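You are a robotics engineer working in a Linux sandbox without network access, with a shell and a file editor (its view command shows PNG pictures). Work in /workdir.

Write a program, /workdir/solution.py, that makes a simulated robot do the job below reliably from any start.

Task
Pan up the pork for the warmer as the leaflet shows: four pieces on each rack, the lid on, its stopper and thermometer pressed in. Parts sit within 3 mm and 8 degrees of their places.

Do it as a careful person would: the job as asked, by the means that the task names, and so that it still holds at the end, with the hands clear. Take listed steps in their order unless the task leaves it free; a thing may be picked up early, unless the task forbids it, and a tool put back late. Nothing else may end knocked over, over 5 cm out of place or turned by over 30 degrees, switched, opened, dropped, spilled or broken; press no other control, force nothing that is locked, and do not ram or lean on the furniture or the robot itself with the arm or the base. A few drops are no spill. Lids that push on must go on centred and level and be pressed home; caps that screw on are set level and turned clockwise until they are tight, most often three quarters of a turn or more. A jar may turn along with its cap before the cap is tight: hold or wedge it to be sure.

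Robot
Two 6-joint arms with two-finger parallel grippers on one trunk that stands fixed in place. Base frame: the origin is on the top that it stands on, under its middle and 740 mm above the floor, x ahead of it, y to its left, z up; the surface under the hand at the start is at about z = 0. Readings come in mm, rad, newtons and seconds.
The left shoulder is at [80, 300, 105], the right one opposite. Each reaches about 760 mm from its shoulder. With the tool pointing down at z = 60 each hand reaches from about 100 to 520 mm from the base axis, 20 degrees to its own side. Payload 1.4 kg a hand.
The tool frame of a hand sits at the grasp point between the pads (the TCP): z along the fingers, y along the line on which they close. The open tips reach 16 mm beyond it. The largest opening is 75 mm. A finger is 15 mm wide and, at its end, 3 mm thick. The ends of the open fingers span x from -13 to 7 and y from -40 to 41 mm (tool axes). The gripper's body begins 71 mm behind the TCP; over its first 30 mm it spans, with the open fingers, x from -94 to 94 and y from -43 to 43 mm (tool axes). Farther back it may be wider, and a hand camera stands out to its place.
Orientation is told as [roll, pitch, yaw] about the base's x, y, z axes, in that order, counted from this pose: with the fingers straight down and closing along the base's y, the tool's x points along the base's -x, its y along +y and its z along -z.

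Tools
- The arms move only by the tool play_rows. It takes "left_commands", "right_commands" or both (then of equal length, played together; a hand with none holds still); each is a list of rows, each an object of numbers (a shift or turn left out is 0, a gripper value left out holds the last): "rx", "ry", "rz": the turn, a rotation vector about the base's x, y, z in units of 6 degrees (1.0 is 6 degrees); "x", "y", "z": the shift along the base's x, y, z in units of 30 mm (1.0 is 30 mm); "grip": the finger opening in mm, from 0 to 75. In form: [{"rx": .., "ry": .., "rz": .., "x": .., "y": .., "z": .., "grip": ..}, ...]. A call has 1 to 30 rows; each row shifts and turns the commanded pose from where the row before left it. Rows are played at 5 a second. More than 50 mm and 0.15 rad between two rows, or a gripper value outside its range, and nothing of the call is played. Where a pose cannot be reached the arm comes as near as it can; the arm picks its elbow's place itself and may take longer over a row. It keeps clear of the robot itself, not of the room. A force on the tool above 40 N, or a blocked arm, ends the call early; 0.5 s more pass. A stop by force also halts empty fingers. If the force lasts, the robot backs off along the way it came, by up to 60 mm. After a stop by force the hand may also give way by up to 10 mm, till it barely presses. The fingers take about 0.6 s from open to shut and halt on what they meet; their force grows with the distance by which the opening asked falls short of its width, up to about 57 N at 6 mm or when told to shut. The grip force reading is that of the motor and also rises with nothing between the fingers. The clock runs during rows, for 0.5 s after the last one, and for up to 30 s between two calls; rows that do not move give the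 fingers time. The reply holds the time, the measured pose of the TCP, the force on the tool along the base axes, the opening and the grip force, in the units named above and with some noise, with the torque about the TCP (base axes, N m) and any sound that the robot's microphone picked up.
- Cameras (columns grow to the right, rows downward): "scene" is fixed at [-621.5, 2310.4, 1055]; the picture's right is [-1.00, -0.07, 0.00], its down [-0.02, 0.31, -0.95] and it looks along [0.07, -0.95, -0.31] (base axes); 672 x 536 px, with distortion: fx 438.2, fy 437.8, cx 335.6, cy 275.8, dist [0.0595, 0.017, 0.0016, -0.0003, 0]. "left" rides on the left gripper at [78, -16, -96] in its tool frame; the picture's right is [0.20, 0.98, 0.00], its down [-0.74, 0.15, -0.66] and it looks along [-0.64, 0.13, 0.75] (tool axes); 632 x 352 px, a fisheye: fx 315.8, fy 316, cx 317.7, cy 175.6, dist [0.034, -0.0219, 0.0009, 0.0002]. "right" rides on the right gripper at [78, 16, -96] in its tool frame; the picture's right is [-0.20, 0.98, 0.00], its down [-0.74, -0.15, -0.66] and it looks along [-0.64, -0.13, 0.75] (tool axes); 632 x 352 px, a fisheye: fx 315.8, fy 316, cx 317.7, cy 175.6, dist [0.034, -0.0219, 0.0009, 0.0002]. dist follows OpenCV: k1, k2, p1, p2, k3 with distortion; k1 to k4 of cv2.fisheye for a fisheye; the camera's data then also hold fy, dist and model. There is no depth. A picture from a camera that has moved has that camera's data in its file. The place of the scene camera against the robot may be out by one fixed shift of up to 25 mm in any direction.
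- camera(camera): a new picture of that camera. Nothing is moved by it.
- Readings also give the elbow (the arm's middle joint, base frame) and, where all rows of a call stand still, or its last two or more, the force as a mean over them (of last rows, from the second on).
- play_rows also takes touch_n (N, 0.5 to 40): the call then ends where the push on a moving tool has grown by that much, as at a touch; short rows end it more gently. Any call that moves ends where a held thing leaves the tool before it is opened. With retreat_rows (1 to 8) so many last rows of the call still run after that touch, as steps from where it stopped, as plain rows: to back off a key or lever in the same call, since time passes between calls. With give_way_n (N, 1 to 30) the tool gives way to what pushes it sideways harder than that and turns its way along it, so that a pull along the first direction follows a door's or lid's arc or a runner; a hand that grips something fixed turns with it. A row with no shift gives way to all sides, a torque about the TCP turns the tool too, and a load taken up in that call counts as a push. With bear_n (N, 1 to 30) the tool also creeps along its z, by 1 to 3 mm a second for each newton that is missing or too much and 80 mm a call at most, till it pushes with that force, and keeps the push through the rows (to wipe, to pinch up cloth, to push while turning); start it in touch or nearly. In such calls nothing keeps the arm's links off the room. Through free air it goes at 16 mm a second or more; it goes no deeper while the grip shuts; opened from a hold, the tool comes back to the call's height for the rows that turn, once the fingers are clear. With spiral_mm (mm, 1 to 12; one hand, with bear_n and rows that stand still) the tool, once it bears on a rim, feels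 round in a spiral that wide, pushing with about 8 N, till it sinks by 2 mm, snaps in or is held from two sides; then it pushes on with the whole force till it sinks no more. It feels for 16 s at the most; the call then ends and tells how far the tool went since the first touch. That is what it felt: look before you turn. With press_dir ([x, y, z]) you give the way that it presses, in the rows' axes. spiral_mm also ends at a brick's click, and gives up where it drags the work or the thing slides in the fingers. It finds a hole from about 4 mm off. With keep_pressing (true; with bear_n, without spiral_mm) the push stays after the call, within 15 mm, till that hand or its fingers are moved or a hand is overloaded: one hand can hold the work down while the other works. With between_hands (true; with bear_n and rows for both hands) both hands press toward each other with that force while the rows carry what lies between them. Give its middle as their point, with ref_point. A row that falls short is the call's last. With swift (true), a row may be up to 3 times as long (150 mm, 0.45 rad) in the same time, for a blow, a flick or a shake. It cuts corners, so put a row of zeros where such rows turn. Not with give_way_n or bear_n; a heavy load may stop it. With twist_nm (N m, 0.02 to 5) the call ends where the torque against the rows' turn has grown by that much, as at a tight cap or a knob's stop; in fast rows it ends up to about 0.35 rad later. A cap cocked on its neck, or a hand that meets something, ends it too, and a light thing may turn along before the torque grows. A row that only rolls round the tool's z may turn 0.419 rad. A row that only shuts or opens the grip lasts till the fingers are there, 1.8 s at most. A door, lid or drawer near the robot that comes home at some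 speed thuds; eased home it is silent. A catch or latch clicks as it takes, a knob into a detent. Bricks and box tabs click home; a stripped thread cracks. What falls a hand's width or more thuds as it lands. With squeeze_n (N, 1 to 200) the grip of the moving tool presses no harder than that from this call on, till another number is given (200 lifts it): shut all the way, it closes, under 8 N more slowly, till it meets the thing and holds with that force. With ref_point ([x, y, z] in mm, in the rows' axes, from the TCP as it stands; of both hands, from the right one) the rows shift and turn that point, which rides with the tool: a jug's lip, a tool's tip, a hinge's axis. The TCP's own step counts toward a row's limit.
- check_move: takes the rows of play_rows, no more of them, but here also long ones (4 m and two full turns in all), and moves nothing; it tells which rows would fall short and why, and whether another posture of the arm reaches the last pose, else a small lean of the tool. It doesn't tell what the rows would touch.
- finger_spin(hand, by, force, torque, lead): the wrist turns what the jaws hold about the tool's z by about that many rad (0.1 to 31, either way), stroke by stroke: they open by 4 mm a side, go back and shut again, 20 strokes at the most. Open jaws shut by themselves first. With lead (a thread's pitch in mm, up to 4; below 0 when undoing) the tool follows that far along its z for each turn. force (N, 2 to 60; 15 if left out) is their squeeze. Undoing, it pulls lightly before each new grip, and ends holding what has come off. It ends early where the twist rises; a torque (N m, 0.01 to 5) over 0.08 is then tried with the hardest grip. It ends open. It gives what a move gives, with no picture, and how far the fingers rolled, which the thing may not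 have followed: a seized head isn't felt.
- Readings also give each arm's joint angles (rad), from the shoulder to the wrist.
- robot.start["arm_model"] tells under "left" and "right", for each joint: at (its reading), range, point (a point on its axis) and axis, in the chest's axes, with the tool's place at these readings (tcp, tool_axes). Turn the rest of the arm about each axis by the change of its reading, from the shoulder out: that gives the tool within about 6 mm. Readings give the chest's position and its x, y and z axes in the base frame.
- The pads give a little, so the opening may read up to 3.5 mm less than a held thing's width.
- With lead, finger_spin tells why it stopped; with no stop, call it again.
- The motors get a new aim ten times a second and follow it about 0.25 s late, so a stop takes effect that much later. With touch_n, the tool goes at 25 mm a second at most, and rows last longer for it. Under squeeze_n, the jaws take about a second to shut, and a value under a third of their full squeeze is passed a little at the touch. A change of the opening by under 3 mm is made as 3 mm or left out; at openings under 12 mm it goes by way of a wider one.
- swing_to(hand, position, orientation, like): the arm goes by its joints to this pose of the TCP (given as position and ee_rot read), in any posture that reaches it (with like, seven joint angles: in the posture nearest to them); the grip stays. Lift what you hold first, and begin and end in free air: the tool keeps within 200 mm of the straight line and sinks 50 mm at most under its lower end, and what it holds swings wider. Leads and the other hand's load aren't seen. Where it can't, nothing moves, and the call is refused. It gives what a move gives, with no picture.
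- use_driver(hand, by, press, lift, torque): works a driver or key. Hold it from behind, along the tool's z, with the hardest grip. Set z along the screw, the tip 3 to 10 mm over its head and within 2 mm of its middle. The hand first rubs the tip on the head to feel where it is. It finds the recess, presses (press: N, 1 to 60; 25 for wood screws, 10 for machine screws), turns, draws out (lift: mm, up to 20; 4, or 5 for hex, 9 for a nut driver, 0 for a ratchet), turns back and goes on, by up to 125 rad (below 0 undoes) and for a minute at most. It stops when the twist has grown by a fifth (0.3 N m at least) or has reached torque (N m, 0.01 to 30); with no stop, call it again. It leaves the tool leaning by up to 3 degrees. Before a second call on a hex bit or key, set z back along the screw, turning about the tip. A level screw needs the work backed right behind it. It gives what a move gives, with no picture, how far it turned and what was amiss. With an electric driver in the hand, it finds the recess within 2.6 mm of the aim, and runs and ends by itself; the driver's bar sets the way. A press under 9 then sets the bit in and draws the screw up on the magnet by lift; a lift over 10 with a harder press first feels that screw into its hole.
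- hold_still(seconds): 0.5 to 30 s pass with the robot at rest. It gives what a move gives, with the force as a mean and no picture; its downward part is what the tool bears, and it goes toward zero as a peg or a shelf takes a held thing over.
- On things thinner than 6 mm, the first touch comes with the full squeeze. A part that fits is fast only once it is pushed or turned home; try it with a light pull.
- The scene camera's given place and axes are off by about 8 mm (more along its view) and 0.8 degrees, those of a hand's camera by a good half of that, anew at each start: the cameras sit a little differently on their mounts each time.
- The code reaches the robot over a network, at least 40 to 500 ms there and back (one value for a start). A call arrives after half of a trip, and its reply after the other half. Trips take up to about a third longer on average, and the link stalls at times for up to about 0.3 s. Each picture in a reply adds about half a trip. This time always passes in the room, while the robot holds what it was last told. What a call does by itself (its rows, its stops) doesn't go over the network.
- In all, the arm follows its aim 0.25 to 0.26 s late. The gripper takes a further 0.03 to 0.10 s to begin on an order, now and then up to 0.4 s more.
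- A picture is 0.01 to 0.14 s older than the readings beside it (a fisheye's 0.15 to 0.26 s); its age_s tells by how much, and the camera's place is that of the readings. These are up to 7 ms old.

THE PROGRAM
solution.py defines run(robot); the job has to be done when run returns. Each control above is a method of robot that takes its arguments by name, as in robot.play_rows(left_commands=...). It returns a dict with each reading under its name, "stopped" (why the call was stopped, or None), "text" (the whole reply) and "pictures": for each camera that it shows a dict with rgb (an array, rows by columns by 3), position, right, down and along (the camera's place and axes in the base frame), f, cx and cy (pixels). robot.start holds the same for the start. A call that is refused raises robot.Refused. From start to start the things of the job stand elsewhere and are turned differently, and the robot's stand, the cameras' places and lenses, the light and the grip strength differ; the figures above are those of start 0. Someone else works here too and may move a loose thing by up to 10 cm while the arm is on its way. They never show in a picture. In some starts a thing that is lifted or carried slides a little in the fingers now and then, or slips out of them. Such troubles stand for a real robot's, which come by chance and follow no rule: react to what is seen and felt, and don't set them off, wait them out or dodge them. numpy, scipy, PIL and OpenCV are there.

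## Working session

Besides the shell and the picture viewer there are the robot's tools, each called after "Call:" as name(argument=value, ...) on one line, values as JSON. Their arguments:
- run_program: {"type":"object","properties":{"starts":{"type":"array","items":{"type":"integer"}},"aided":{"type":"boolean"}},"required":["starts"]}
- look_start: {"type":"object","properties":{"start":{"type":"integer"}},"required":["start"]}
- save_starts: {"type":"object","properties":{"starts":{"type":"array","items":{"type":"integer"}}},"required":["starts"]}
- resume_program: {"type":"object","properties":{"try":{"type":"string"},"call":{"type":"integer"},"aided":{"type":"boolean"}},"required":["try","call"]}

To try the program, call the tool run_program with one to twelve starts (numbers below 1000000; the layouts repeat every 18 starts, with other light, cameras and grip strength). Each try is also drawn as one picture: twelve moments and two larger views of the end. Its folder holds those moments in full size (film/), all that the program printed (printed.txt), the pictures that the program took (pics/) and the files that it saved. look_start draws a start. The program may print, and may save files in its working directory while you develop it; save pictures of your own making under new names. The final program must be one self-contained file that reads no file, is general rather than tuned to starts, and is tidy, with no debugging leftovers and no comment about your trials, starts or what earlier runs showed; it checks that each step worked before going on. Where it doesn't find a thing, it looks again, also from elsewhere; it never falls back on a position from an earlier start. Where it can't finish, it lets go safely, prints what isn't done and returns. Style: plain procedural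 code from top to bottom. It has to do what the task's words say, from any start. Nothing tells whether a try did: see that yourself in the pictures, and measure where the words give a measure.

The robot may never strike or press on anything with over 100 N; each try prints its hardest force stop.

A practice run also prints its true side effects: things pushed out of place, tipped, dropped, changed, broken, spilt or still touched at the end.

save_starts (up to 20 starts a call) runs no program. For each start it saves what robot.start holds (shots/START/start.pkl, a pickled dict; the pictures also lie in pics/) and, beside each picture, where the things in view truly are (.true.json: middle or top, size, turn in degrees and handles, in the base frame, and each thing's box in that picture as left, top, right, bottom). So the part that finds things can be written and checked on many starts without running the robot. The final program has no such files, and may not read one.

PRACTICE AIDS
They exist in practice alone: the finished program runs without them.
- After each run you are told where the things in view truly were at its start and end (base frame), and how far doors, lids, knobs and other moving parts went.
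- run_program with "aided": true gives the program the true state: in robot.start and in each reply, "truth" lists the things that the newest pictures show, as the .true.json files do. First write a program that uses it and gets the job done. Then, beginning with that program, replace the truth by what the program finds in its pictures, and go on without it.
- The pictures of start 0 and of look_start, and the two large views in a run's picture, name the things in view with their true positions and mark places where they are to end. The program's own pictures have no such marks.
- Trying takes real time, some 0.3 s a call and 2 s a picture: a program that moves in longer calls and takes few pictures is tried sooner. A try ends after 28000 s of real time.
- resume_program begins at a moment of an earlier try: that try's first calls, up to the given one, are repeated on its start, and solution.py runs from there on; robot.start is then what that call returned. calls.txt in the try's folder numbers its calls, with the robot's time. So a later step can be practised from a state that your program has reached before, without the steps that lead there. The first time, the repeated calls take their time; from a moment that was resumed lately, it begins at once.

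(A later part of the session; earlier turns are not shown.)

```bash
cd /workdir; cat src/c_fit.py src/d_search.py src/f_find.py
```

```text
# ------------------------------------------------------------------ fitting a model to a picture

NEAR = np.array([5, 5, 7, 2 * DEG, 2 * DEG, 3 * DEG])


def carry_edges(pose, edges):
    directions = edges[:, 3:12].reshape(-1, 3, 3) @ pose[:3, :3].T
    return np.hstack([carry(pose, edges[:, :3]), directions.reshape(-1, 9), edges[:, 12:]])


def edges_of(kind, pose, camera):
    """The model's edges in the table frame, with the outline that its round bodies show to this camera."""
    return carry_edges(pose, np.vstack([kind.edges] + outline(kind, (inverse(pose) @ camera)[:3, 3])))


def outline(kind, eye):
    """Edge samples round the union of the model's convex bodies, as seen from eye."""
    ahead = unit(-eye)
    across = unit(np.cross(ahead, np.eye(3)[np.argmin(np.abs(ahead))]))
    plane = np.stack([across, np.cross(ahead, across)], 1)
    rims = []
    for body in kind.bodies:
        depths = (body - eye) @ ahead / length(eye)
        flat = np.float32((body - eye) @ plane / depths[:, None])
        order = cv2.convexHull(flat, returnPoints=False)[:, 0]
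        order = np.r_[order, order[0]]
        rims.append((flat[order], depths[order]))
    parts = []
    for flat, depths in rims:
        part = strip(flat @ plane.T, kind.spacing, bright=0 if kind.channel == GREY else -1, up=ahead, channel=kind.channel)
        ends = np.r_[0, np.cumsum(length(np.diff(flat, axis=0)))]
        depth = np.interp((np.arange(len(part)) + 0.5) * ends[-1] / len(part), ends, depths)
        clear = np.ones(len(part), bool)
        for other, _ in rims:
            if other is not flat:
                clear &= [cv2.pointPolygonTest(other, point, True) < -0.3 for point in (part[:, :3] @ plane).tolist()]
        part[:, :3] = eye + (part[:, :3] - eye) * depth[:, None]
        parts.append(part[clear])
    return parts


def sample(image, pixels):
    flat = np.float32(pixels).reshape(len(pixels), -1, 2)
    return cv2.remap(image, flat, None, cv2.INTER_LINEAR, borderMode=cv2.BORDER_REPLICATE).reshape(pixels.shape[:-1])


def in_picture(view, points):
    """Which points lie in the part of the picture that the fingers leave free."""
    pixels = project(carry(inverse(view.camera), points))
    inside = np.all((pixels > 0) & (pixels < [WIDTH - 1, HEIGHT - 1]), -1)
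    columns, rows = np.moveaxis(np.where(inside[..., None], pixels, 0).round().astype(int), -1, 0)
    return inside & view.free[rows, columns]


def facing(view, edges):
    back = unit(view.camera[:3, 3] - edges[:, :3])
    return (np.sum(back * edges[:, 9:12], 1) >= 0) & (length(np.cross(back, edges[:, 3:6])) > 0.2)


def in_sight(view, edges, screens=(), backdrops=()):
    """Which edge samples face the camera, lie in the picture, are behind no screen and before no backdrop."""
    back = view.camera[:3, 3] - edges[:, :3]
    seen = facing(view, edges) & in_picture(view, edges[:, :3])
    for solids, steps in ((screens, np.r_[0, np.geomspace(4, 260, 24)]), (backdrops, -np.arange(5, 200, 12))):
        if len(solids) and seen.any():
            steps = np.minimum(steps, length(back[seen])[:, None] - 30)
            rays = edges[seen, None, :3] + steps[..., None] * unit(back[seen])[:, None]
            seen[seen] = distance_to(solids, rays, 1).min(1) > 1
    return seen


def profiles(view, edges, centre, reach):
    """How strongly each edge shows at half-pixel steps across it, and how a change of pose moves it."""
    into_camera = inverse(view.camera)
    points = edges[:, :3]
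    pixels = project(carry(into_camera, points))
    slopes = np.stack([project(carry(into_camera, points + step)) - pixels for step in np.eye(3)], 1)
    along = unit(np.einsum("ni,nij->nj", edges[:, 3:6], slopes))
    across = along[:, ::-1] * [1, -1]
    gradient = np.einsum("nij,nj->ni", slopes, across)
    offsets = np.arange(-reach, reach + 0.1, 0.5)
    is_bar = edges[:, 12] > 0
    half_width = np.where(is_bar, np.maximum(length(gradient) * edges[:, 12], 0.9), 0)
    sides = np.stack([-half_width + 0.8, -half_width - 0.8, half_width + 0.8, half_width - 0.8], 1)
    spots = (pixels[:, None, None, None] + (sides[:, :, None] + offsets)[..., None, None] * across[:, None, None, None]
             + np.array([-1.5, 0, 1.5])[:, None] * along[:, None, None, None])
    values = np.zeros(spots.shape[:3])
    for channel in np.unique(edges[:, 13]).astype(int):
        chosen = edges[:, 13] == channel
        values[chosen] = sample(view.images[channel], spots[chosen]).mean(-1)
    rise, fall = values[:, 0] - values[:, 1], values[:, 3] - values[:, 2]
    sign = np.sign(np.sum(gradient * edges[:, 6:9], 1))[:, None]
    strength = np.where(is_bar[:, None], (rise + fall) / 2 - np.abs(rise - fall) / 4,
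                        np.where(sign == 0, np.abs(rise), rise * sign))
    return strength, np.hstack([gradient, np.cross(points - centre, gradient)])


def peaks(strength):
    """Offsets in pixels and weights of the local maxima of each profile."""
    before, here, after = strength[:, :-2], strength[:, 1:-1], strength[:, 2:]
    is_peak = (here >= before) & (here > after) & (here > 0.025)
    offsets = (np.arange(here.shape[1]) - (here.shape[1] - 1) / 2) / 2
    offsets = offsets + 0.25 * (before - after) / np.minimum(before - 2 * here + after, -1e-6)
    return np.where(is_peak, offsets, 0), np.where(is_peak, np.tanh(here / 0.12), 0)


def best_guess(strength, jacobian, spread):
    """The change of pose, drawn from its spread, that puts the most samples on edges."""
    random = np.random.default_rng(0)
    root, rows = np.linalg.cholesky(spread), np.arange(len(strength))
    response = np.float32(np.pad(np.tanh(np.maximum(strength, 0) / 0.15), ((0, 0), (1, 1))))
    middle = response.shape[1] // 2
    chosen = np.zeros((1, 6))
    for size, count in ((1.1, 1500), (0.45, 60), (0.2, 50), (0.08, 40)):
        smooth = cv2.GaussianBlur(response, (0, 1), max(size * middle / 16, 1), sigmaY=0.01)
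        draws = np.vstack([chosen, (chosen + size * random.normal(size=(count, len(chosen), 6))).reshape(-1, 6)])
        columns = np.clip(np.rint(2 * draws @ (jacobian @ root).T).astype(int) + middle, 0, 2 * middle)
        scores = smooth[rows, columns].mean(1) - 0.002 * length(draws) ** 2
        chosen = draws[np.argsort(-scores)[:10]]
    return root @ chosen[0]


def fit(view, kind, expected, spread, hidden_by=(), start=None):
    """Fit a model near its expected pose, or near start; gives the pose, its spread and how well it matched.

    score is the part of the visible edges that was found beyond chance, share the part that was visible.
    """
    pose, firmness = expected if start is None else start, np.linalg.inv(spread)
    for stage, width in enumerate((0, 1.5, 1.0, 0.7)):
        edges = edges_of(kind, pose, view.camera)
        if stage < 2 or kind.bodies:
            seen = in_sight(view, edges, *hidden_by)
        if seen.sum() < 12:
            return Record(pose=expected, score=0.0, share=0.0, surprise=0.0)
        share, edges = seen.sum() / max(facing(view, edges).sum(), seen.sum()), edges[seen]
        if stage == 0:
            jacobian = profiles(view, edges, pose[:3, 3], 0)[1]
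            near = spread if start is None else np.linalg.inv(firmness + np.diag(NEAR ** -2.0))
            reach = np.ceil(min(3 * np.percentile(np.sqrt(np.sum(jacobian @ near * jacobian, 1)), 80), 30))
            if reach > 3:
                pose = nudge(pose, best_guess(*profiles(view, edges, pose[:3, 3], reach), near))
            continue
        slack = np.hypot(1, kind.roughness * FOCAL[0] / np.median(length(edges[:, :3] - view.camera[:3, 3])))
        width *= slack
        reach = np.ceil(5 * width)
        strength, jacobian = profiles(view, edges, pose[:3, 3], reach)
        offsets, weights = peaks(strength)
        so_far, step = difference(pose, expected), np.zeros(6)
        for _ in range(4):
            belief = weights * np.exp(-0.5 * ((offsets - (jacobian @ step)[:, None]) / width) ** 2)
            total = belief.sum(1)
            trust = total / (total + 0.15) / slack ** 2
            target = np.sum(belief * offsets, 1) / (total + 1e-9)
            information = firmness + jacobian.T @ (jacobian * trust[:, None])
            step = np.linalg.solve(information, jacobian.T @ (trust * target) - firmness @ so_far)
        pose = nudge(pose, step)
    chance = min(weights.sum(1).mean() * 1.25 * width / (reach - 0.5), 0.8)
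    step = difference(pose, expected)
    return Record(pose=pose, spread=np.linalg.inv(information), step=step, surprise=step @ firmness @ step,
                  score=(belief.max(1).mean() - chance) / (1 - chance), share=share, edges=edges, found=belief.max(1))


def best_twin(view, kind, pose, hidden_by):
    """Of a pose and those in which the thing looks much the same, the move to the one that matches best, and its fit."""
    moves = [np.eye(4), *kind.twins]
    fits = [fit(view, kind, pose @ move, np.diag(NEAR / 5) ** 2, hidden_by) for move in moves]
    return max(zip(moves, fits), key=lambda pair: pair[1].score * pair[1].share ** 0.1)


# ------------------------------------------------------------------ searching a picture

CELL, MARGIN = 6.0, 40
DIRECTIONS = np.arange(12) * np.pi / 12


def ground(centre, radius, z, cell):
    """A level square grid of points, indexed by x and then by y."""
    steps = np.arange(-radius, radius, cell) + cell / 2
    x, y = np.meshgrid(centre[0] + steps, centre[1] + steps, indexing="ij")
    return np.stack([x, y, np.full_like(x, z)], -1)


def edge_maps(view, channel, centre, radius, z):
    """Per direction and per cell of a level plane: how clearly a step up, a step down, a bar or any step shows."""
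    points = ground(centre, radius, z, CELL / 2)
    seen = in_picture(view, points) & (length(points - view.camera[:3, 3]) < 750)
    flat = sample(view.images[channel], project(carry(inverse(view.camera), points)))
    dx, dy, dxx, dyy, dxy = (cv2.Sobel(flat, -1, in_y, in_x, scale=0.25)
                             for in_x, in_y in ((1, 0), (0, 1), (2, 0), (0, 2), (1, 1)))
    slope, twist = np.hypot(dx, dy) + 1e-6, np.hypot(dxx - dyy, 2 * dxy) + 1e-6
    step_size = np.tanh(slope / 0.15) * seen
    bar_size = np.tanh(np.maximum(twist - dxx - dyy, 0) / 0.4) * seen
    maps = []
    for angle in np.float32(DIRECTIONS):
        cosine = (dx * np.cos(angle) + dy * np.sin(angle)) / slope
        double = ((dyy - dxx) * np.cos(2 * angle) - 2 * dxy * np.sin(2 * angle)) / twist
        layers = [size * np.maximum(1 - (1 - agreement) / fade, 0) for size, agreement, fade in
                  ((step_size, cosine, 0.1), (step_size, -cosine, 0.1), (bar_size, double, 0.4))]
        maps.append([cv2.dilate(layer, np.ones((4, 4)))[1::2, 1::2] for layer in layers])
    maps = np.array(maps)
    maps = np.concatenate([maps, maps[:, :2].max(1, keepdims=True)], 1)
    return np.int8(100 * (maps - 0.6 * maps.mean(0)))


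def template(kind, rest):
    """About a hundred edge samples that show from anywhere above a thing."""
    if kind.sketch and rest[2, 2] > 0.99:
        return np.vstack(kind.sketch) + np.eye(14)[2] * rest[2, 3]
    edges = edges_of(kind, rest, shift(z=2000))
    if kind.bodies:
        edges[len(kind.edges):, 2] = edges[len(kind.edges):, 2].mean()
    edges = edges[edges[:, 11] >= 0]
    return edges[::max(len(edges) // 110, 1)]


def search(view, kind, rest, centre, radius, count, cache):
    """The turns and level shifts of the pose rest, within radius of centre, that best explain a picture."""
    size = 2 * round(radius / CELL)
    edges = template(kind, rest)
    levels = [(kind.channel, z) for z in np.round(edges[:, 2] / 16 + 0.01) * 16]
    for channel, z in set(levels) - set(cache):
        cache[channel, z] = edge_maps(view, channel, centre, (size / 2 + MARGIN) * CELL, z)
    normals = np.cross(edges[:, 3:6], UP)
    polarity = np.sign(np.sum(normals * edges[:, 6:9], 1))
    yaws = np.arange(0, (kind.period if rest[2, 2] > 0.99 else 2 * np.pi) + 0.01, 4 * DEG)
    scores = np.zeros((len(yaws), size, size), np.int16)
    for score, yaw in zip(scores, yaws):
        cells = np.rint(carry(turn(2, yaw), edges[:, :3])[:, :2] / CELL).astype(int) + MARGIN
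        facing = np.rint((np.arctan2(normals[:, 1], normals[:, 0]) + yaw + np.pi * (polarity < 0)) * 12 / np.pi) % 24
        layers = np.where(edges[:, 12] > 0, 2, np.where(polarity == 0, 3, facing // 12))
        for (i, j), level, direction, layer in zip(cells.tolist(), levels, (facing % 12).astype(int), layers.astype(int)):
            score += cache[level][direction, layer, i:i + size, j:j + size]
    best, best_yaw, poses = scores.max(0), yaws[scores.argmax(0)], []
    while len(poses) < count and best.max() > 15 * len(edges):
        i, j = np.unravel_index(best.argmax(), best.shape)
        x, y = centre[:2] + (np.array([i, j]) - size / 2 + 0.5) * CELL
        poses.append(shift(x, y) @ turn(2, best_yaw[i, j]) @ rest)
        best[max(i - 4, 0):i + 5, max(j - 4, 0):j + 5] = 0
    return poses


# ------------------------------------------------------------------ finding things

WANTED = [PAN, GRATE, LOW_RACK, TALL_RACK, LID, HOLDER, LEAFLET] + [PORK] * 8 + [STOPPER, THERMOMETER]
SMALL = ("pork", "stopper", "thermometer")
ON_TABLE = np.array([60, 60, 0.3, 0.1 * DEG, 0.1 * DEG, 0.5])


def supports(world, thing):
    return solids(other for other in world.things if other is not thing and other.kind in (GRATE, PAN, LID, LOW_RACK, TALL_RACK))


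def doubt(world, thing, pose):
    """The sizes of the errors of a pose that a search has given; pork may lie aslant on an edge."""
    kind = thing.kind
    if kind is PORK:
        ends = carry(pose, np.array([(x, 0, 0) for x in np.linspace(-52, 52, 9)]))
        gaps = distance_to(supports(world, thing), ends, 5)
        level = gaps.max() < 3 or (gaps.min() > 5 and abs(pose[2, 3]) < 3)
        return np.array([12, 12, 2 if level else 7, 1 * DEG, (1 if level else 12) * DEG, 12 * DEG])
    return np.array([12, 12, 5, 2 * DEG, 2 * DEG, 0.01]) if kind.name in SMALL else ON_TABLE


def middle(kind, pose):
    return carry(pose, UP[None] * (kind.slabs[:, 2] + kind.slabs[:, 5]).max() / 2)[0]


def onto_support(world, thing, pose, eye):
    """Slide a small thing along the line of sight until it stands on something."""
    if thing.kind.name not in SMALL:
        return pose
    ray = middle(thing.kind, pose) - eye
    steps = (np.arange(150, -1, -3.0) - pose[2, 3])[:, None] / ray[2] * ray
    stands = np.r_[distance_to(supports(world, thing), pose[:3, 3] + steps[:-1], 1) < 1, True]
    return shift(*steps[stands.argmax()]) @ pose


def sightings(world, view, things, centre, radius, floor=0.0):
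    """Search one picture for things of these kinds; gives the fits that are worth a closer look."""
    aim(world, view)
    cache, results = {}, []
    for thing in things:
        kind = thing.kind
        for pose in search(view, kind, shift(z=floor), centre, radius, 9 if kind is PORK else 3, cache):
            pose = onto_support(world, thing, pose, view.camera[:3, 3])
            effect = arm_effect(world, view.arm, view.joints, pose[:3, 3])
            spread = (effect @ world.spread @ effect.T + turned_spread(pose, doubt(world, thing, pose))
                      + fit_noise(kind, pose[:3, 3] - view.camera[:3, 3]))
            found = fit(view, kind, pose, spread, blinds(world, thing)[:1], pose)
            if found.score < 0.6 * kind.needed or found.surprise > 20:
                continue
            if kind.twins:
                found = best_twin(view, kind, found.pose, blinds(world, thing)[:1])[1]
            if found.score > kind.needed and found.share > 0.35:
                results.append(Record(kind=kind, view=view, rest=pose, seen=inverse(view.camera) @ found.pose,
                                      quality=found.score * np.sqrt(found.share)))
    return sorted(results, key=lambda sighting: -sighting.quality)


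def headed_like(pose, like):
    return pose @ turn(2, np.pi) if pose[:3, 0] @ like[:3, 0] < 0 else pose


def seen_pose(world, sighting):
    """Where a sighting puts its thing now."""
    aim(world, sighting.view)
    return sighting.view.camera @ sighting.seen


def adopt(world, thing, sighting):
    """Start a thing's estimate from a sighting, unless another thing is there."""
    pose = seen_pose(world, sighting)
    others = solids(other for other in world.things if other is not thing and other.kind is not HOLDER)
    if distance_to(others, middle(thing.kind, pose)[None], 0)[0] < 0:
        return False
    rest = shift(*pose[:2, 3], sighting.rest[2, 3]) @ turn(2, heading(pose))
    forget(world, thing, rest, doubt(world, thing, rest))
    return observe(world, sighting.view, thing, pose).good


def agreement(world, views, thing):
    """Fit a thing in all views, nearest first; how much more speaks for its being there than against it."""
    ordered = sorted(views, key=lambda view: length(view.camera[:3, 3] - thing.pose[:3, 3]))
    fits = [observe(world, view, thing) for view in ordered if length(view.camera[:3, 3] - thing.pose[:3, 3]) < 680]
    return sum(found.share * (1 if found.good else -1) for found in fits)


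def sight_table(world, views, things):
    """Search what each view shows of the table."""
    kinds = list({thing.kind.name: thing for thing in things}.values())
    results = []
    for view in views:
        ahead = view.camera[:3, 2] - 0.15 * view.camera[:3, 1]
        centre = view.camera[:3, 3] + ahead * min(view.camera[2, 3] / max(-ahead[2], 0.1), 500)
        results += sightings(world, view, kinds, centre, 390)
    return sorted(results, key=lambda sighting: -sighting.quality)


def calibrate(world, landmarks, candidates):
    """Learn the arms' errors from sightings of the parts that can be told from a single picture."""
    left = candidates
    for _ in range(2):
        waiting, left = left, []
        for sighting in waiting:
            thing, memory = next(thing for thing in landmarks if thing.kind is sighting.kind), remember(world)
            if not (adopt(world, thing, sighting) if thing.pose is None
                    else observe(world, sighting.view, thing, headed_like(seen_pose(world, sighting), thing.pose)).good):
                recall(world, memory)
                left.append(sighting)
    for thing in landmarks:
        thing.pose = None
    world.spread *= 4


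def identify(world, views, things, candidates):
    """Give each thing the best of the sightings that the other views bear out."""
    for thing in things:
        for sighting in [sighting for sighting in candidates if sighting.kind is thing.kind]:
            candidates.remove(sighting)
            memory = remember(world)
            if adopt(world, thing, sighting) and agreement(world, views, thing) > 0.5:
                break
            recall(world, memory)
```

```bash
cd /workdir; cat src/e_filter.py
```

```text
# ------------------------------------------------------------------ the estimate of arms and things

# An arm's errors: joint offsets, joint give per N m, a drift that fades with posture, and its mount.
OFFSETS, GIVE, DRIFT, BASE = slice(0, 6), slice(6, 12), slice(12, 18), slice(18, 24)
USUAL_ERRORS = np.r_[np.r_[np.zeros(6), 0, 0.06, 0, 0.15, 0.75, 0, np.zeros(6)] * DEG, 2.8, 0, -1, 0, -0.87 * DEG, 0]
ERROR_SIZES = np.r_[np.r_[0.6, 0.6, 0.7, 2.7, 1.8, 2.7, 0.001, 0.03, 0.03, 0.2, 0.25, 0.3,
                          0.1, 0.08, 0.1, 0.15, 0.15, 0.15] * DEG, 11, 4, 4, np.array([0.3, 0.55, 0.1]) * DEG]
BACKLASH = np.array([0.14, 0, 0, 0, 0.04, 0.04]) * DEG
MOUNT_SIZES = np.array([6, 5, 6, 0.5 * DEG, 0.5 * DEG, 0.5 * DEG])


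def new_world(robot):
    arms = {hand: Record(hand=hand, errors=USUAL_ERRORS.copy(), slot=slice(24 * index, 24 * index + 24),
                         camera=camera_mount(hand), mount_spread=np.diag(MOUNT_SIZES ** 2), mounted=False, held=None,
                         joints=np.zeros(6), last_look=np.zeros(6), slack=np.zeros(6), failures=[])
            for index, hand in enumerate(SIDE)}
    world = Record(robot=robot, arms=arms, things=[], spread=np.diag(np.tile(ERROR_SIZES, 2) ** 2),
                   unexplored=[], random=np.random.default_rng(0))
    note(world, robot.start)
    return world


def note(world, reply):
    """Take in the readings of a reply."""
    for hand, arm in world.arms.items():
        joints = np.delete(reply[hand + "_joint angles"], 2)
        arm.slack = np.clip(arm.slack - (joints - arm.joints), -BACKLASH, BACKLASH)
        arm.joints, arm.opening = joints, reply[hand + "_grip_width"]
        if arm.held:
            move(world, arm.held, tool_pose(arm) @ arm.held.grip)
    return reply


def riders(world, thing):
    """The things that have been put on or into this one."""
    direct = [other for other in world.things if other.place and other.place.parent is thing]
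    return direct + [rider for other in direct for rider in riders(world, other)]


def move(world, thing, pose):
    """Give a thing a new pose; what it carries goes along."""
    change = pose @ inverse(thing.pose)
    for moved in [thing, *riders(world, thing)]:
        moved.pose = change @ moved.pose


def joint_errors(arm, joints, load=None):
    load = (arm.held.kind.mass if arm.held else 0.0) if load is None else load
    return arm.errors[OFFSETS] + arm.errors[DRIFT] + arm.errors[GIVE] * weight_torques(arm.hand, links(arm.hand, joints), load)


def mount_error(arm):
    return nudge(mount(arm.hand), arm.errors[BASE]) @ inverse(mount(arm.hand))


def true_links(arm, joints):
    """Where the links truly are at these joint readings."""
    return mount_error(arm) @ links(arm.hand, joints + joint_errors(arm, joints))


def tool_pose(arm):
    return true_links(arm, arm.joints + arm.slack)[6]


def joints_for(arm, tool):
    """The joint readings at which the tool truly has this pose."""
    joints = solve_joints(arm.hand, inverse(mount_error(arm)) @ tool)
    return joints - joint_errors(arm, joints)


def turned_spread(pose, sizes):
    """The spread in table axes of errors whose sizes are given along the pose's heading."""
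    axes = np.kron(np.eye(2), turn(2, heading(pose))[:3, :3])
    return axes @ np.diag(np.square(sizes)) @ axes.T


def add_thing(world, kind):
    count = len(world.spread)
    world.spread = np.pad(world.spread, (0, 6))
    world.things.append(Record(kind=kind, slot=slice(count, count + 6), pose=None, place=None, seen=False, checked=False,
                               covered=False, snapped=False, corrections=0))
    return world.things[-1]


def forget(world, thing, pose, sizes):
    """Start a thing's estimate anew at this pose."""
    thing.pose, thing.checked = pose, False
    world.spread[thing.slot] = world.spread[:, thing.slot] = 0
    world.spread[thing.slot, thing.slot] = turned_spread(pose, sizes)


def loosen(world, thing, sizes):
    world.spread[thing.slot, thing.slot] += turned_spread(thing.pose, sizes)


def solids(things):
    return [(thing.pose, thing.kind.slabs) for thing in things if thing.pose is not None]


def blinds(world, thing):
    """The solids that may hide a thing, and those against which its outline would not show."""
    others = [other for other in world.things if other is not thing]
    return (solids(other for other in others if other.kind.opaque),
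            solids(other for other in others if other.kind.channel == thing.kind.channel != GREY))


def aim(world, view):
    """Bring a view's camera pose up to date; the drift of other postures is forgotten on the way."""
    arm = view.arm
    kept = np.exp(-length(view.joints - arm.last_look) / 1.2)
    arm.last_look = view.joints
    arm.errors[DRIFT] *= kept
    index = np.arange(arm.slot.start, arm.slot.stop)[DRIFT]
    world.spread[index] *= kept
    world.spread[:, index] *= kept
    world.spread[index, index] += (1 - kept ** 2) * ERROR_SIZES[DRIFT] ** 2
    view.camera = true_links(arm, view.joints)[6] @ arm.camera


def arm_effect(world, arm, joints, point):
    """How the errors of the estimate shift and turn a point that rides with the hand."""
    frames = true_links(arm, joints)
    axes = joint_axes(arm.hand, frames)
    by_joint = np.hstack([np.cross(axes, point - frames[:6, :3, 3]), axes]).T
    by_mount = np.eye(6)
    by_mount[:3, 3:] = np.cross(np.eye(3), point - mount(arm.hand)[:3, 3]).T
    effect = np.zeros((6, len(world.spread)))
    effect[:, arm.slot] = np.hstack([by_joint, by_joint * weight_torques(arm.hand, frames), by_joint, by_mount])
    return effect


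def is_exact(kind):
    """Whether a model is so true to its thing that any view of it tells where it is."""
    return kind.roughness < 1


def fit_noise(kind, ray):
    """What a fit to one picture may be off by, for the model is not exact; most of it along the ray."""
    span = length(kind.slabs[:, 3:5] + kind.slabs[:, 6:7]).max()
    error = kind.roughness / 1.5 + length(ray) / 1500
    noise = np.diag(np.square([error] * 3 + [2 * error / span] * 2 + [error / span]))
    noise[:3, :3] += np.outer(ray, ray) * (error / span) ** 2
    return noise


def absorb(world, effect, spread, step, new_spread):
    """Kalman update: a quantity that was expected with this spread has moved by step and has new_spread."""
    gain = np.linalg.solve(spread, effect @ world.spread).T
    change = gain @ step
    world.spread -= gain @ (spread - new_spread) @ gain.T
    world.spread = (world.spread + world.spread.T) / 2
    for arm in world.arms.values():
        arm.errors = arm.errors + change[arm.slot]
    for thing in world.things:
        if thing.pose is not None:
            thing.pose = nudge(thing.pose, change[thing.slot])


def examine(world, view, thing, start=None):
    """Fit a thing where it is expected."""
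    aim(world, view)
    centre = thing.pose[:3, 3]
    effect = -arm_effect(world, view.arm, view.joints, centre)
    effect[:, thing.slot] = np.eye(6)
    spread = effect @ world.spread @ effect.T + fit_noise(thing.kind, centre - view.camera[:3, 3])
    found = fit(view, thing.kind, thing.pose, spread, blinds(world, thing), start)
    found.good = found.score > thing.kind.needed and found.share > 0.15 and found.surprise < 28
    found.effect, found.prior = effect, spread
    return found


def observe(world, view, thing, start=None):
    """Fit a thing where it is expected and, if it is there, learn from the fit."""
    found = examine(world, view, thing, start)
    if found.good:
        absorb(world, found.effect, found.prior, found.step, found.spread)
    return found


def measure_pork(world, view, thing):
    """Centre a piece between its extremes as seen from above: the pieces differ in shape but fill the same box."""
    aim(world, view)
    grid = ground((0, 0), 64, 18, 0.5)[:, 68:-68]
    meat = sample(view.images[MEAT], project(carry(inverse(view.camera) @ thing.pose, grid))) > 0.5
    labels = cv2.connectedComponents(cv2.morphologyEx(np.uint8(meat), cv2.MORPH_OPEN, np.ones((5, 5))))[1]
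    spots = grid[labels == np.bincount(labels[labels > 0], minlength=2).argmax()][:, :2]
    if len(spots) == 0:
        return False
    excess = np.abs(np.ptp(spots, axis=0) - PORK_BOX)
    effect = -arm_effect(world, view.arm, view.joints, thing.pose[:3, 3])
    effect[:, thing.slot] = np.eye(6)
    effect = thing.pose[:3, :2].T @ effect[:3]
    noise = np.diag(np.array([0.6, 0.9]) ** 2 + (excess / 3) ** 2 + (excess / 4) ** 4)
    spread = effect @ world.spread @ effect.T + noise
    absorb(world, effect, spread, (spots.min(0) + spots.max(0)) / 2, np.zeros((2, 2)))
    return True


def remember(world):
    return world.spread.copy(), [(item, vars(item).copy()) for item in [*world.arms.values(), *world.things]]


def recall(world, memory):
    world.spread = memory[0].copy()
    for item, fields in memory[1]:
        vars(item).update(fields)


# ------------------------------------------------------------------ pictures

FINGER = np.array([(6.7, 0, 16), (6.7, 2.6, 16), (-5.5, 0, 16), (-5.5, 2.6, 16),
                   (6.7, 0, -10.4), (6.7, 7.5, -10.4), (-27, 0, -10.4), (-27, 7.5, -10.4),
                   (6.7, 2, -53.3), (6.7, 25.5, -53.3), (-64, 2, -53.3), (-64, 25.5, -53.3),
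                   (6.7, 2, -72), (6.7, 25.5, -72), (-64, 2, -72), (-64, 25.5, -72)])


def free_pixels(arm):
    """The part of the picture that the gripper does not cover."""
    free = np.ones((HEIGHT, WIDTH), np.uint8)
    parts = [FINGER[rows] * [1, side, 1] + [0, side * arm.opening / 2, 0]
             for side in (1, -1) for rows in (slice(0, 8), slice(4, 16))]
    shares = np.linspace(0, 1, 5)[:, None, None, None]
    for corners in parts + [loop(45, 48, 0, -60, -38)[::7], loop(45, 48, 0, -75, -38)[::7]]:
        dense = (shares * corners + (1 - shares) * corners[:, None]).reshape(-1, 3)
        cv2.fillConvexPoly(free, cv2.convexHull(project(carry(inverse(arm.camera), dense)).astype(np.int32)), 0)
    return cv2.erode(free, np.ones((9, 9)), borderValue=0) > 0


def blur(image, sigma):
    return cv2.GaussianBlur(np.float32(image), (0, 0), sigma)


def spread_out(image, size):
    return cv2.dilate(image, np.ones((size, size)))


def channels(rgb):
    """Local contrast, three cuts of a redness that is blind to grey, brass and colour cast, and a mottle without glints."""
    grey, smooth = blur(rgb.mean(2), 0.5) + 12, blur(rgb, 0.7)
    redness = np.log(smooth + 12) @ np.float32([1, -1.6, 0.6])
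    cast = np.median(redness[np.abs(redness - np.percentile(redness[::5], 30)) < 0.1])
    redness -= cast
    meat = blur(cv2.medianBlur(4 * np.clip(redness, 0.08, 0.24), 5), 0.7)
    red = np.maximum(smooth @ np.float32([np.exp(-cast), -1.6, 0.6]), 0)
    red *= spread_out(np.clip(4 * redness - 1.4, 0, 1), 9) / np.maximum(blur(spread_out(red, 15), 5), 15)
    mottle = np.log(np.maximum(rgb @ np.array([1, 0, -0.7]), 0) + 15)
    return [grey / blur(grey, 12), meat, red, np.clip(-3 * redness, 0.1, 0.7), blur(mottle, 1.5) - blur(mottle, 10)]


def take_view(world, arm):
    rgb = world.robot.camera(camera=arm.hand)["pictures"][arm.hand]["rgb"]
    view = Record(arm=arm, joints=arm.joints + arm.slack, free=free_pixels(arm), images=channels(rgb))
    aim(world, view)
    return view


def find_camera_mount(arm, view):
    """Correct the camera's place on the hand from the edges of the open fingers."""
    edges = []
    for side in (1, -1):
        corners = FINGER * [1, side, 1] + [0, side * arm.opening / 2, 0]
        far_edge = [(-5.6, side * arm.opening / 2, 15.3), (-48, side * (arm.opening / 2 + 2.2), -34.6)]
        edges += [strip(corners[[0, 1, 5, 9]], 2, bright=-side, up=(1, 0, 0)), strip(far_edge, 3, bright=side, up=(1, 0, 0))]
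    on_hand = Record(camera=arm.camera, images=view.images, free=np.indices((HEIGHT, WIDTH))[0] < 295)
    starts = [None] if arm.mounted else [shift(*arm.camera[:3, :3] @ step) for step in product((-6, 6), (-6, 6), (-20, -10, 0, 10, 20))]
    found = max((fit(on_hand, model("fingers", [], edges), np.eye(4), arm.mount_spread, start=start) for start in starts),
                key=lambda found: found.score)
    if found.score > 0.55 and found.surprise < 28:
        arm.camera, arm.mounted = inverse(found.pose) @ arm.camera, True
        arm.mount_spread = found.spread + np.diag((MOUNT_SIZES / 30) ** 2)
    return found
```

```bash
cd /workdir; cat src/g_space.py src/h_move.py
```

```text
# ------------------------------------------------------------------ free space

WALL_X = 768.0
TABLE = (shift(), np.array([slab(1500, 1500, 0, -500, 0)]))
WALL = (shift(WALL_X), np.array([slab(500, 1500, 0, 0, 1500, 500)]))
FIXTURES = [(shift(), np.array([slab(55, 55, 55, 0, 110), slab(32, 32, 32, 0, 900)]))]
FIXTURES += [(mount(hand), np.array([slab(100, 36, 0, -105, -98), slab(40, 40, 40, -105, 35), slab(85, 85, 85, -30, 45)])) for hand in SIDE]
UPPER_ARM_BALLS = [(1, 0, 0, z, 36) for z in (60, 110, 160, 210)]
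ARM_BALLS = ([(2, 0, 0, 0, 42)] + [(2, -60, 0, z, 34) for z in (45, 95, 145, 195, 245)]
             + [(3, 0, 0, 37, 36), (4, 0, 0, 0, 36), (5, 0, 0, 42, 32)])
LEVERS = np.array([400, 400, 350, 230, 190, 130])
MARGIN_ON_THE_WAY, BENT_ELBOW = 18.0, 0.75


def hand_balls(arm, opening):
    """Balls that fill the gripper and its camera, as rows of link, x, y, z and radius."""
    balls = [(x, y, -86, 16) for x in (-9, -32, -55, -78) for y in (-27, 0, 27)] + [(25, 0, -105, 18), (55, 0, -112, 18)]
    balls += [(*carry(arm.camera, np.array([[x, y, -12]]))[0], 13) for x in (-9, 9) for y in (-9, 9)]
    for z in (14.5, 10, 5, 0, -6, -13, -21, -30, -40, -51, -63):
        back, radius = (np.interp(-z, (-16, 10.4, 53.3), values) for values in ((-5.5, -27, -64), (1.3, 3.8, 12.7)))
        count = round((6.7 - back) / max(2 * radius, 5) + 0.5)
        balls += [(x, side * (opening / 2 + radius), z, radius) for side in (1, -1)
                  for x in np.linspace(back + radius, 6.7 - radius, count)]
    return np.insert(balls, 0, 6, axis=1)


def hull(kind):
    """Points on the edges of a thing's slabs."""
    spacing = np.clip(kind.slabs[:, 3:5].max() / 6, 8, 18)
    return np.vstack([strip(loop(half_x + corner, half_y + corner, corner, z + side * half_z, x, y), spacing)[:, :3]
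                      for x, y, z, half_x, half_y, half_z, corner, _ in kind.slabs for side in (-1, 1)])


def placed_balls(frames, balls):
    balls = np.array(balls, float)
    frames = frames[..., balls[:, 0].astype(int), :3, :]
    return np.einsum("...ij,...j->...i", frames[..., :3], balls[:, 1:4]) + frames[..., 3], balls[:, 4]


def obstacles(world, skip=None):
    return [TABLE, WALL] + FIXTURES + solids(thing for thing in world.things if thing is not skip) + world.unexplored


def other_arm(world, arm):
    return world.arms["left" if arm.hand == "right" else "right"]


def as_solid(arm):
    balls = UPPER_ARM_BALLS + ARM_BALLS + [(6, x, 0, z, 48) for x, z in ((-55, -75), (0, -75), (65, -100), (-10, -20))]
    centres, radii = placed_balls(true_links(arm, arm.joints), balls)
    return shift(), np.array([slab(r, r, r, z - r, z + r, x, y) for (x, y, z), r in zip(centres, radii)])


def clearance(arm, joints, around, opening, load=None):
    """The gap that the arm, and the points of a load in its tool frame, leave at each of these postures."""
    balls = [ARM_BALLS, hand_balls(arm, opening)]
    if load is not None:
        balls.append(np.c_[np.full(len(load), 6), load, np.zeros(len(load))])
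    gaps = []
    for batch in np.array_split(joints, len(joints) // 100 + 1):
        frames = true_links(arm, batch)
        centres, radii = placed_balls(frames, np.vstack(balls))
        gap = distance_to(around, centres, 62)
        own, own_radii = placed_balls(frames, UPPER_ARM_BALLS)
        hand = slice(len(ARM_BALLS), None)
        gap[:, hand] = np.minimum(gap[:, hand], (length(centres[:, hand, None] - own[:, None]) - own_radii).min(-1))
        gaps.append((gap - radii).min(-1))
    return np.concatenate(gaps)


def like_failures(arm, tools):
    """How much these poses of the tool resemble those in which something went wrong."""
    return sum(np.exp(-np.sum(((tools - failed)[..., :3, :] / [0.4, 0.4, 0.4, 100]) ** 2, (-2, -1))) for failed in arm.failures)


def load_of(arm):
    return carry(arm.held.grip, hull(arm.held.kind)) if arm.held else None


def route(world, arm, goal, opening):
    """Postures from the present one to goal whose straight connections are free and keep a load level."""
    around = obstacles(world, arm.held) + [as_solid(other_arm(world, arm))]
    ends, load, opening = np.array([arm.joints, goal]), load_of(arm), max(opening, arm.opening)
    end_gaps = clearance(arm, ends, around, opening, load) - 1.5

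    def tilts(joints):
        return np.arccos(np.clip((links(arm.hand, joints)[:, 6] @ arm.held.grip)[:, 2, 2], -1, 1))

    def free(joints):
        needed = np.minimum((end_gaps + 0.08 * length((joints[:, None] - ends) * LEVERS)).min(1), MARGIN_ON_THE_WAY)
        level = tilts(joints) < tilts(ends).max() + leeway * arm.held.kind.sway if arm.held else True
        return level & (clearance(arm, joints, around, opening, load) > needed)

    def connected(first, second):
        return free(np.linspace(first, second, int(length((second - first) * LEVERS) / 12) + 2)).all()

    for leeway in (1, 1, 2, 3):
        if connected(*ends):
            return ends
        shares = np.clip(world.random.uniform(-0.3, 1.3, (400, 1)), 0, 1)
        strays = world.random.normal((0, -0.2, -0.1, 0, 0, 0), 0.35, (400, 6)) * world.random.uniform(0.2, 1.3, (400, 1))
        vias = ends[0] + shares * (ends[1] - ends[0]) + strays
        vias = vias[(joint_room(vias) > 0.08) & (vias[:, 2] > BENT_ELBOW)]
        nodes = np.vstack([ends, vias[free(vias)][:90]])
        costs, checked = length((nodes[:, None] - nodes) * LEVERS) + 80, set()
        while len(checked) < 300:
            totals, previous = dijkstra(costs, indices=1, return_predecessors=True)
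            if np.isinf(totals[0]):
                break
            path = [0]
            while path[-1] != 1:
                path.append(previous[path[-1]])
            for edge in set(zip(path, path[1:])) - checked:
                checked.add(edge)
                if not connected(*nodes[list(edge)]):
                    costs[edge] = costs[edge[::-1]] = np.inf
                    break
            else:
                return nodes[path]
    raise Setback("no free way for the " + arm.hand + " arm")


# ------------------------------------------------------------------ moves

ROW_KEYS, ROW_UNIT = ("x", "y", "z", "rx", "ry", "rz"), np.array([30, 30, 30, 6 * DEG, 6 * DEG, 6 * DEG])
PARKED = np.array([-1.3, -0.3, 1.5, 1.4, 1.57, 0.0])
STIFFNESS = np.array([80, 80, 80, 10, 10, 10])


def send(world, arm, steps, opening=None, **options):
    """Play up to 30 shifts and turns of the tool."""
    grip = {} if opening is None else {"grip": float(opening)}
    rows = [dict(zip(ROW_KEYS, (step / ROW_UNIT).tolist()), **grip) for step in steps]
    return note(world, world.robot.play_rows(**{arm.hand + "_commands": rows}, **options))


def shortfall(reply):
    return max(map(float, re.findall(r"short by ([\d.]+) mm", reply["text"])), default=0.0)


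def play(world, arm, steps, opening=None, **options):
    """Play shifts and turns of the tool; any stop is a setback."""
    for first in range(0, len(steps), 30):
        reply = send(world, arm, steps[first:first + 30], opening, **options)
        if reply["stopped"]:
            raise Setback(f"the {arm.hand} arm was stopped: {reply['stopped']}")
        if shortfall(reply) > 6:
            raise Setback(f"the {arm.hand} arm fell short of its goal")


def weight(arm):
    return 9.81 * arm.held.kind.mass if arm.held else 0.0


def braced(arm, joints, push=0.0):
    """The angles to command so that the soft joints stay at these under the load and a push straight down."""
    frames = true_links(arm, joints)
    per_newton = (weight_torques(arm.hand, frames, 1 / 9.81) - weight_torques(arm.hand, frames)) / STIFFNESS
    return joints + np.multiply(push - weight(arm), per_newton)


def steps_through(arm, postures):
    tools = links(arm.hand, postures)[:, 6]
    return [difference(after, before) for before, after in zip(tools, tools[1:])]


def eased(rows):
    """Shares of a way at the ends of at least this many rows, of which the first and the last are short."""
    sizes = np.r_[0, 0.5, np.ones(max(int(np.ceil(rows)) - 1, 0)), 0.5]
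    return np.cumsum(sizes) / sizes.sum()


def travel(world, arm, goal, opening=None):
    """Go to a posture by a free way."""
    if joint_room(goal) < 0:
        raise Setback(f"out of the {arm.hand} arm's reach")
    for _ in range(2):
        postures = braced(arm, route(world, arm, goal, opening or 0))
        pace, steps = (32, 0.1) if arm.held else (46, 0.14), []
        for start, end in zip(postures, postures[1:]):
            shares = np.linspace(0, 1, 40)
            bits = np.reshape(steps_through(arm, start + np.outer(shares, end - start)), (-1, 2, 3))
            rows = np.r_[0, np.cumsum((length(bits) / pace).max(1))]
            steps += steps_through(arm, start + np.outer(np.interp(eased(rows[-1]) * rows[-1], rows, shares), end - start))
        play(world, arm, steps + [np.zeros(6)], opening)
        if length(steps_through(arm, np.array([arm.joints, goal]))[0][:3]) < 20:
            break


def step_to(arm, tool):
    """The shift and turn to command so that the tool truly gets to this pose."""
    joints = joints_for(arm, tool) - arm.slack
    if joint_room(joints) < -0.03:
        raise Setback(f"out of the {arm.hand} arm's reach")
    return steps_through(arm, braced(arm, np.array([arm.joints, joints])))[0]


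def slide(world, arm, tool, pace=15.0, **options):
    """Move the tool straight to a pose, by pace mm a row."""
    step = step_to(arm, tool)
    shares = np.diff(eased(max(length(step[:3]) / pace, length(step[3:]) / 0.06)))
    play(world, arm, np.r_[shares, 0][:, None] * step, **options)


def settle(world, arm, tool, within=0.6):
    """Take out what friction and sag have left of a move; false, and eased off again, if something is in the way."""
    lag = np.zeros(6)
    for allowed in within * np.linspace(1, 2.6, 10):
        if length(step_to(arm, tool) * [1, 1, 0.5, 40, 40, 40]) < allowed:
            break
        slide(world, arm, tool)
        lag += step_to(arm, tool)
        if length(lag[:3]) > 11:
            play(world, arm, [-lag / 3] * 3)
            return False
    return True


def grip(world, arm, opening, squeeze=200):
    play(world, arm, [np.zeros(6)], opening, squeeze_n=squeeze)


def take_weight(world, arm):
    """Brace the arm for the thing that it has just gripped, without moving the tool."""
    play(world, arm, steps_through(arm, braced(arm, arm.joints, np.linspace(weight(arm), 0, 3)[:, None])) + [np.zeros(6)])


def can_be_commanded(arm, postures, opening):
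    """Which postures the robot accepts as an aim: those within its joints' ranges and clear of its own body."""
    return (joint_room(postures) > 0) & (clearance(arm, postures, FIXTURES, opening) > 6)


def press(world, arm, most):
    """Push straight down, harder and harder, and ease off again; true if something snapped home."""
    postures, snapped, done = braced(arm, arm.joints, np.arange(0, most + 1, 2)[:, None]), False, 0
    last = np.r_[can_be_commanded(arm, postures, arm.opening), False].argmin() - 1
    while not snapped and done < last:
        reply = send(world, arm, steps_through(arm, postures[done:min(done + 2, last) + 1]) + [np.zeros(6)])
        snapped = "snap" in reply["text"]
        if reply["stopped"]:
            return snapped
        if shortfall(reply) > 3:
            break
        done = min(done + 2, last)
    play(world, arm, steps_through(arm, postures[np.r_[done:0:-2, 0]]) + [np.zeros(6)])
    return snapped


def make_room(world, arm):
    """Get the other arm out of this one's way."""
    other = other_arm(world, arm)
    if length((other.joints - PARKED) * LEVERS) > 40:
        travel(world, other, PARKED)
```

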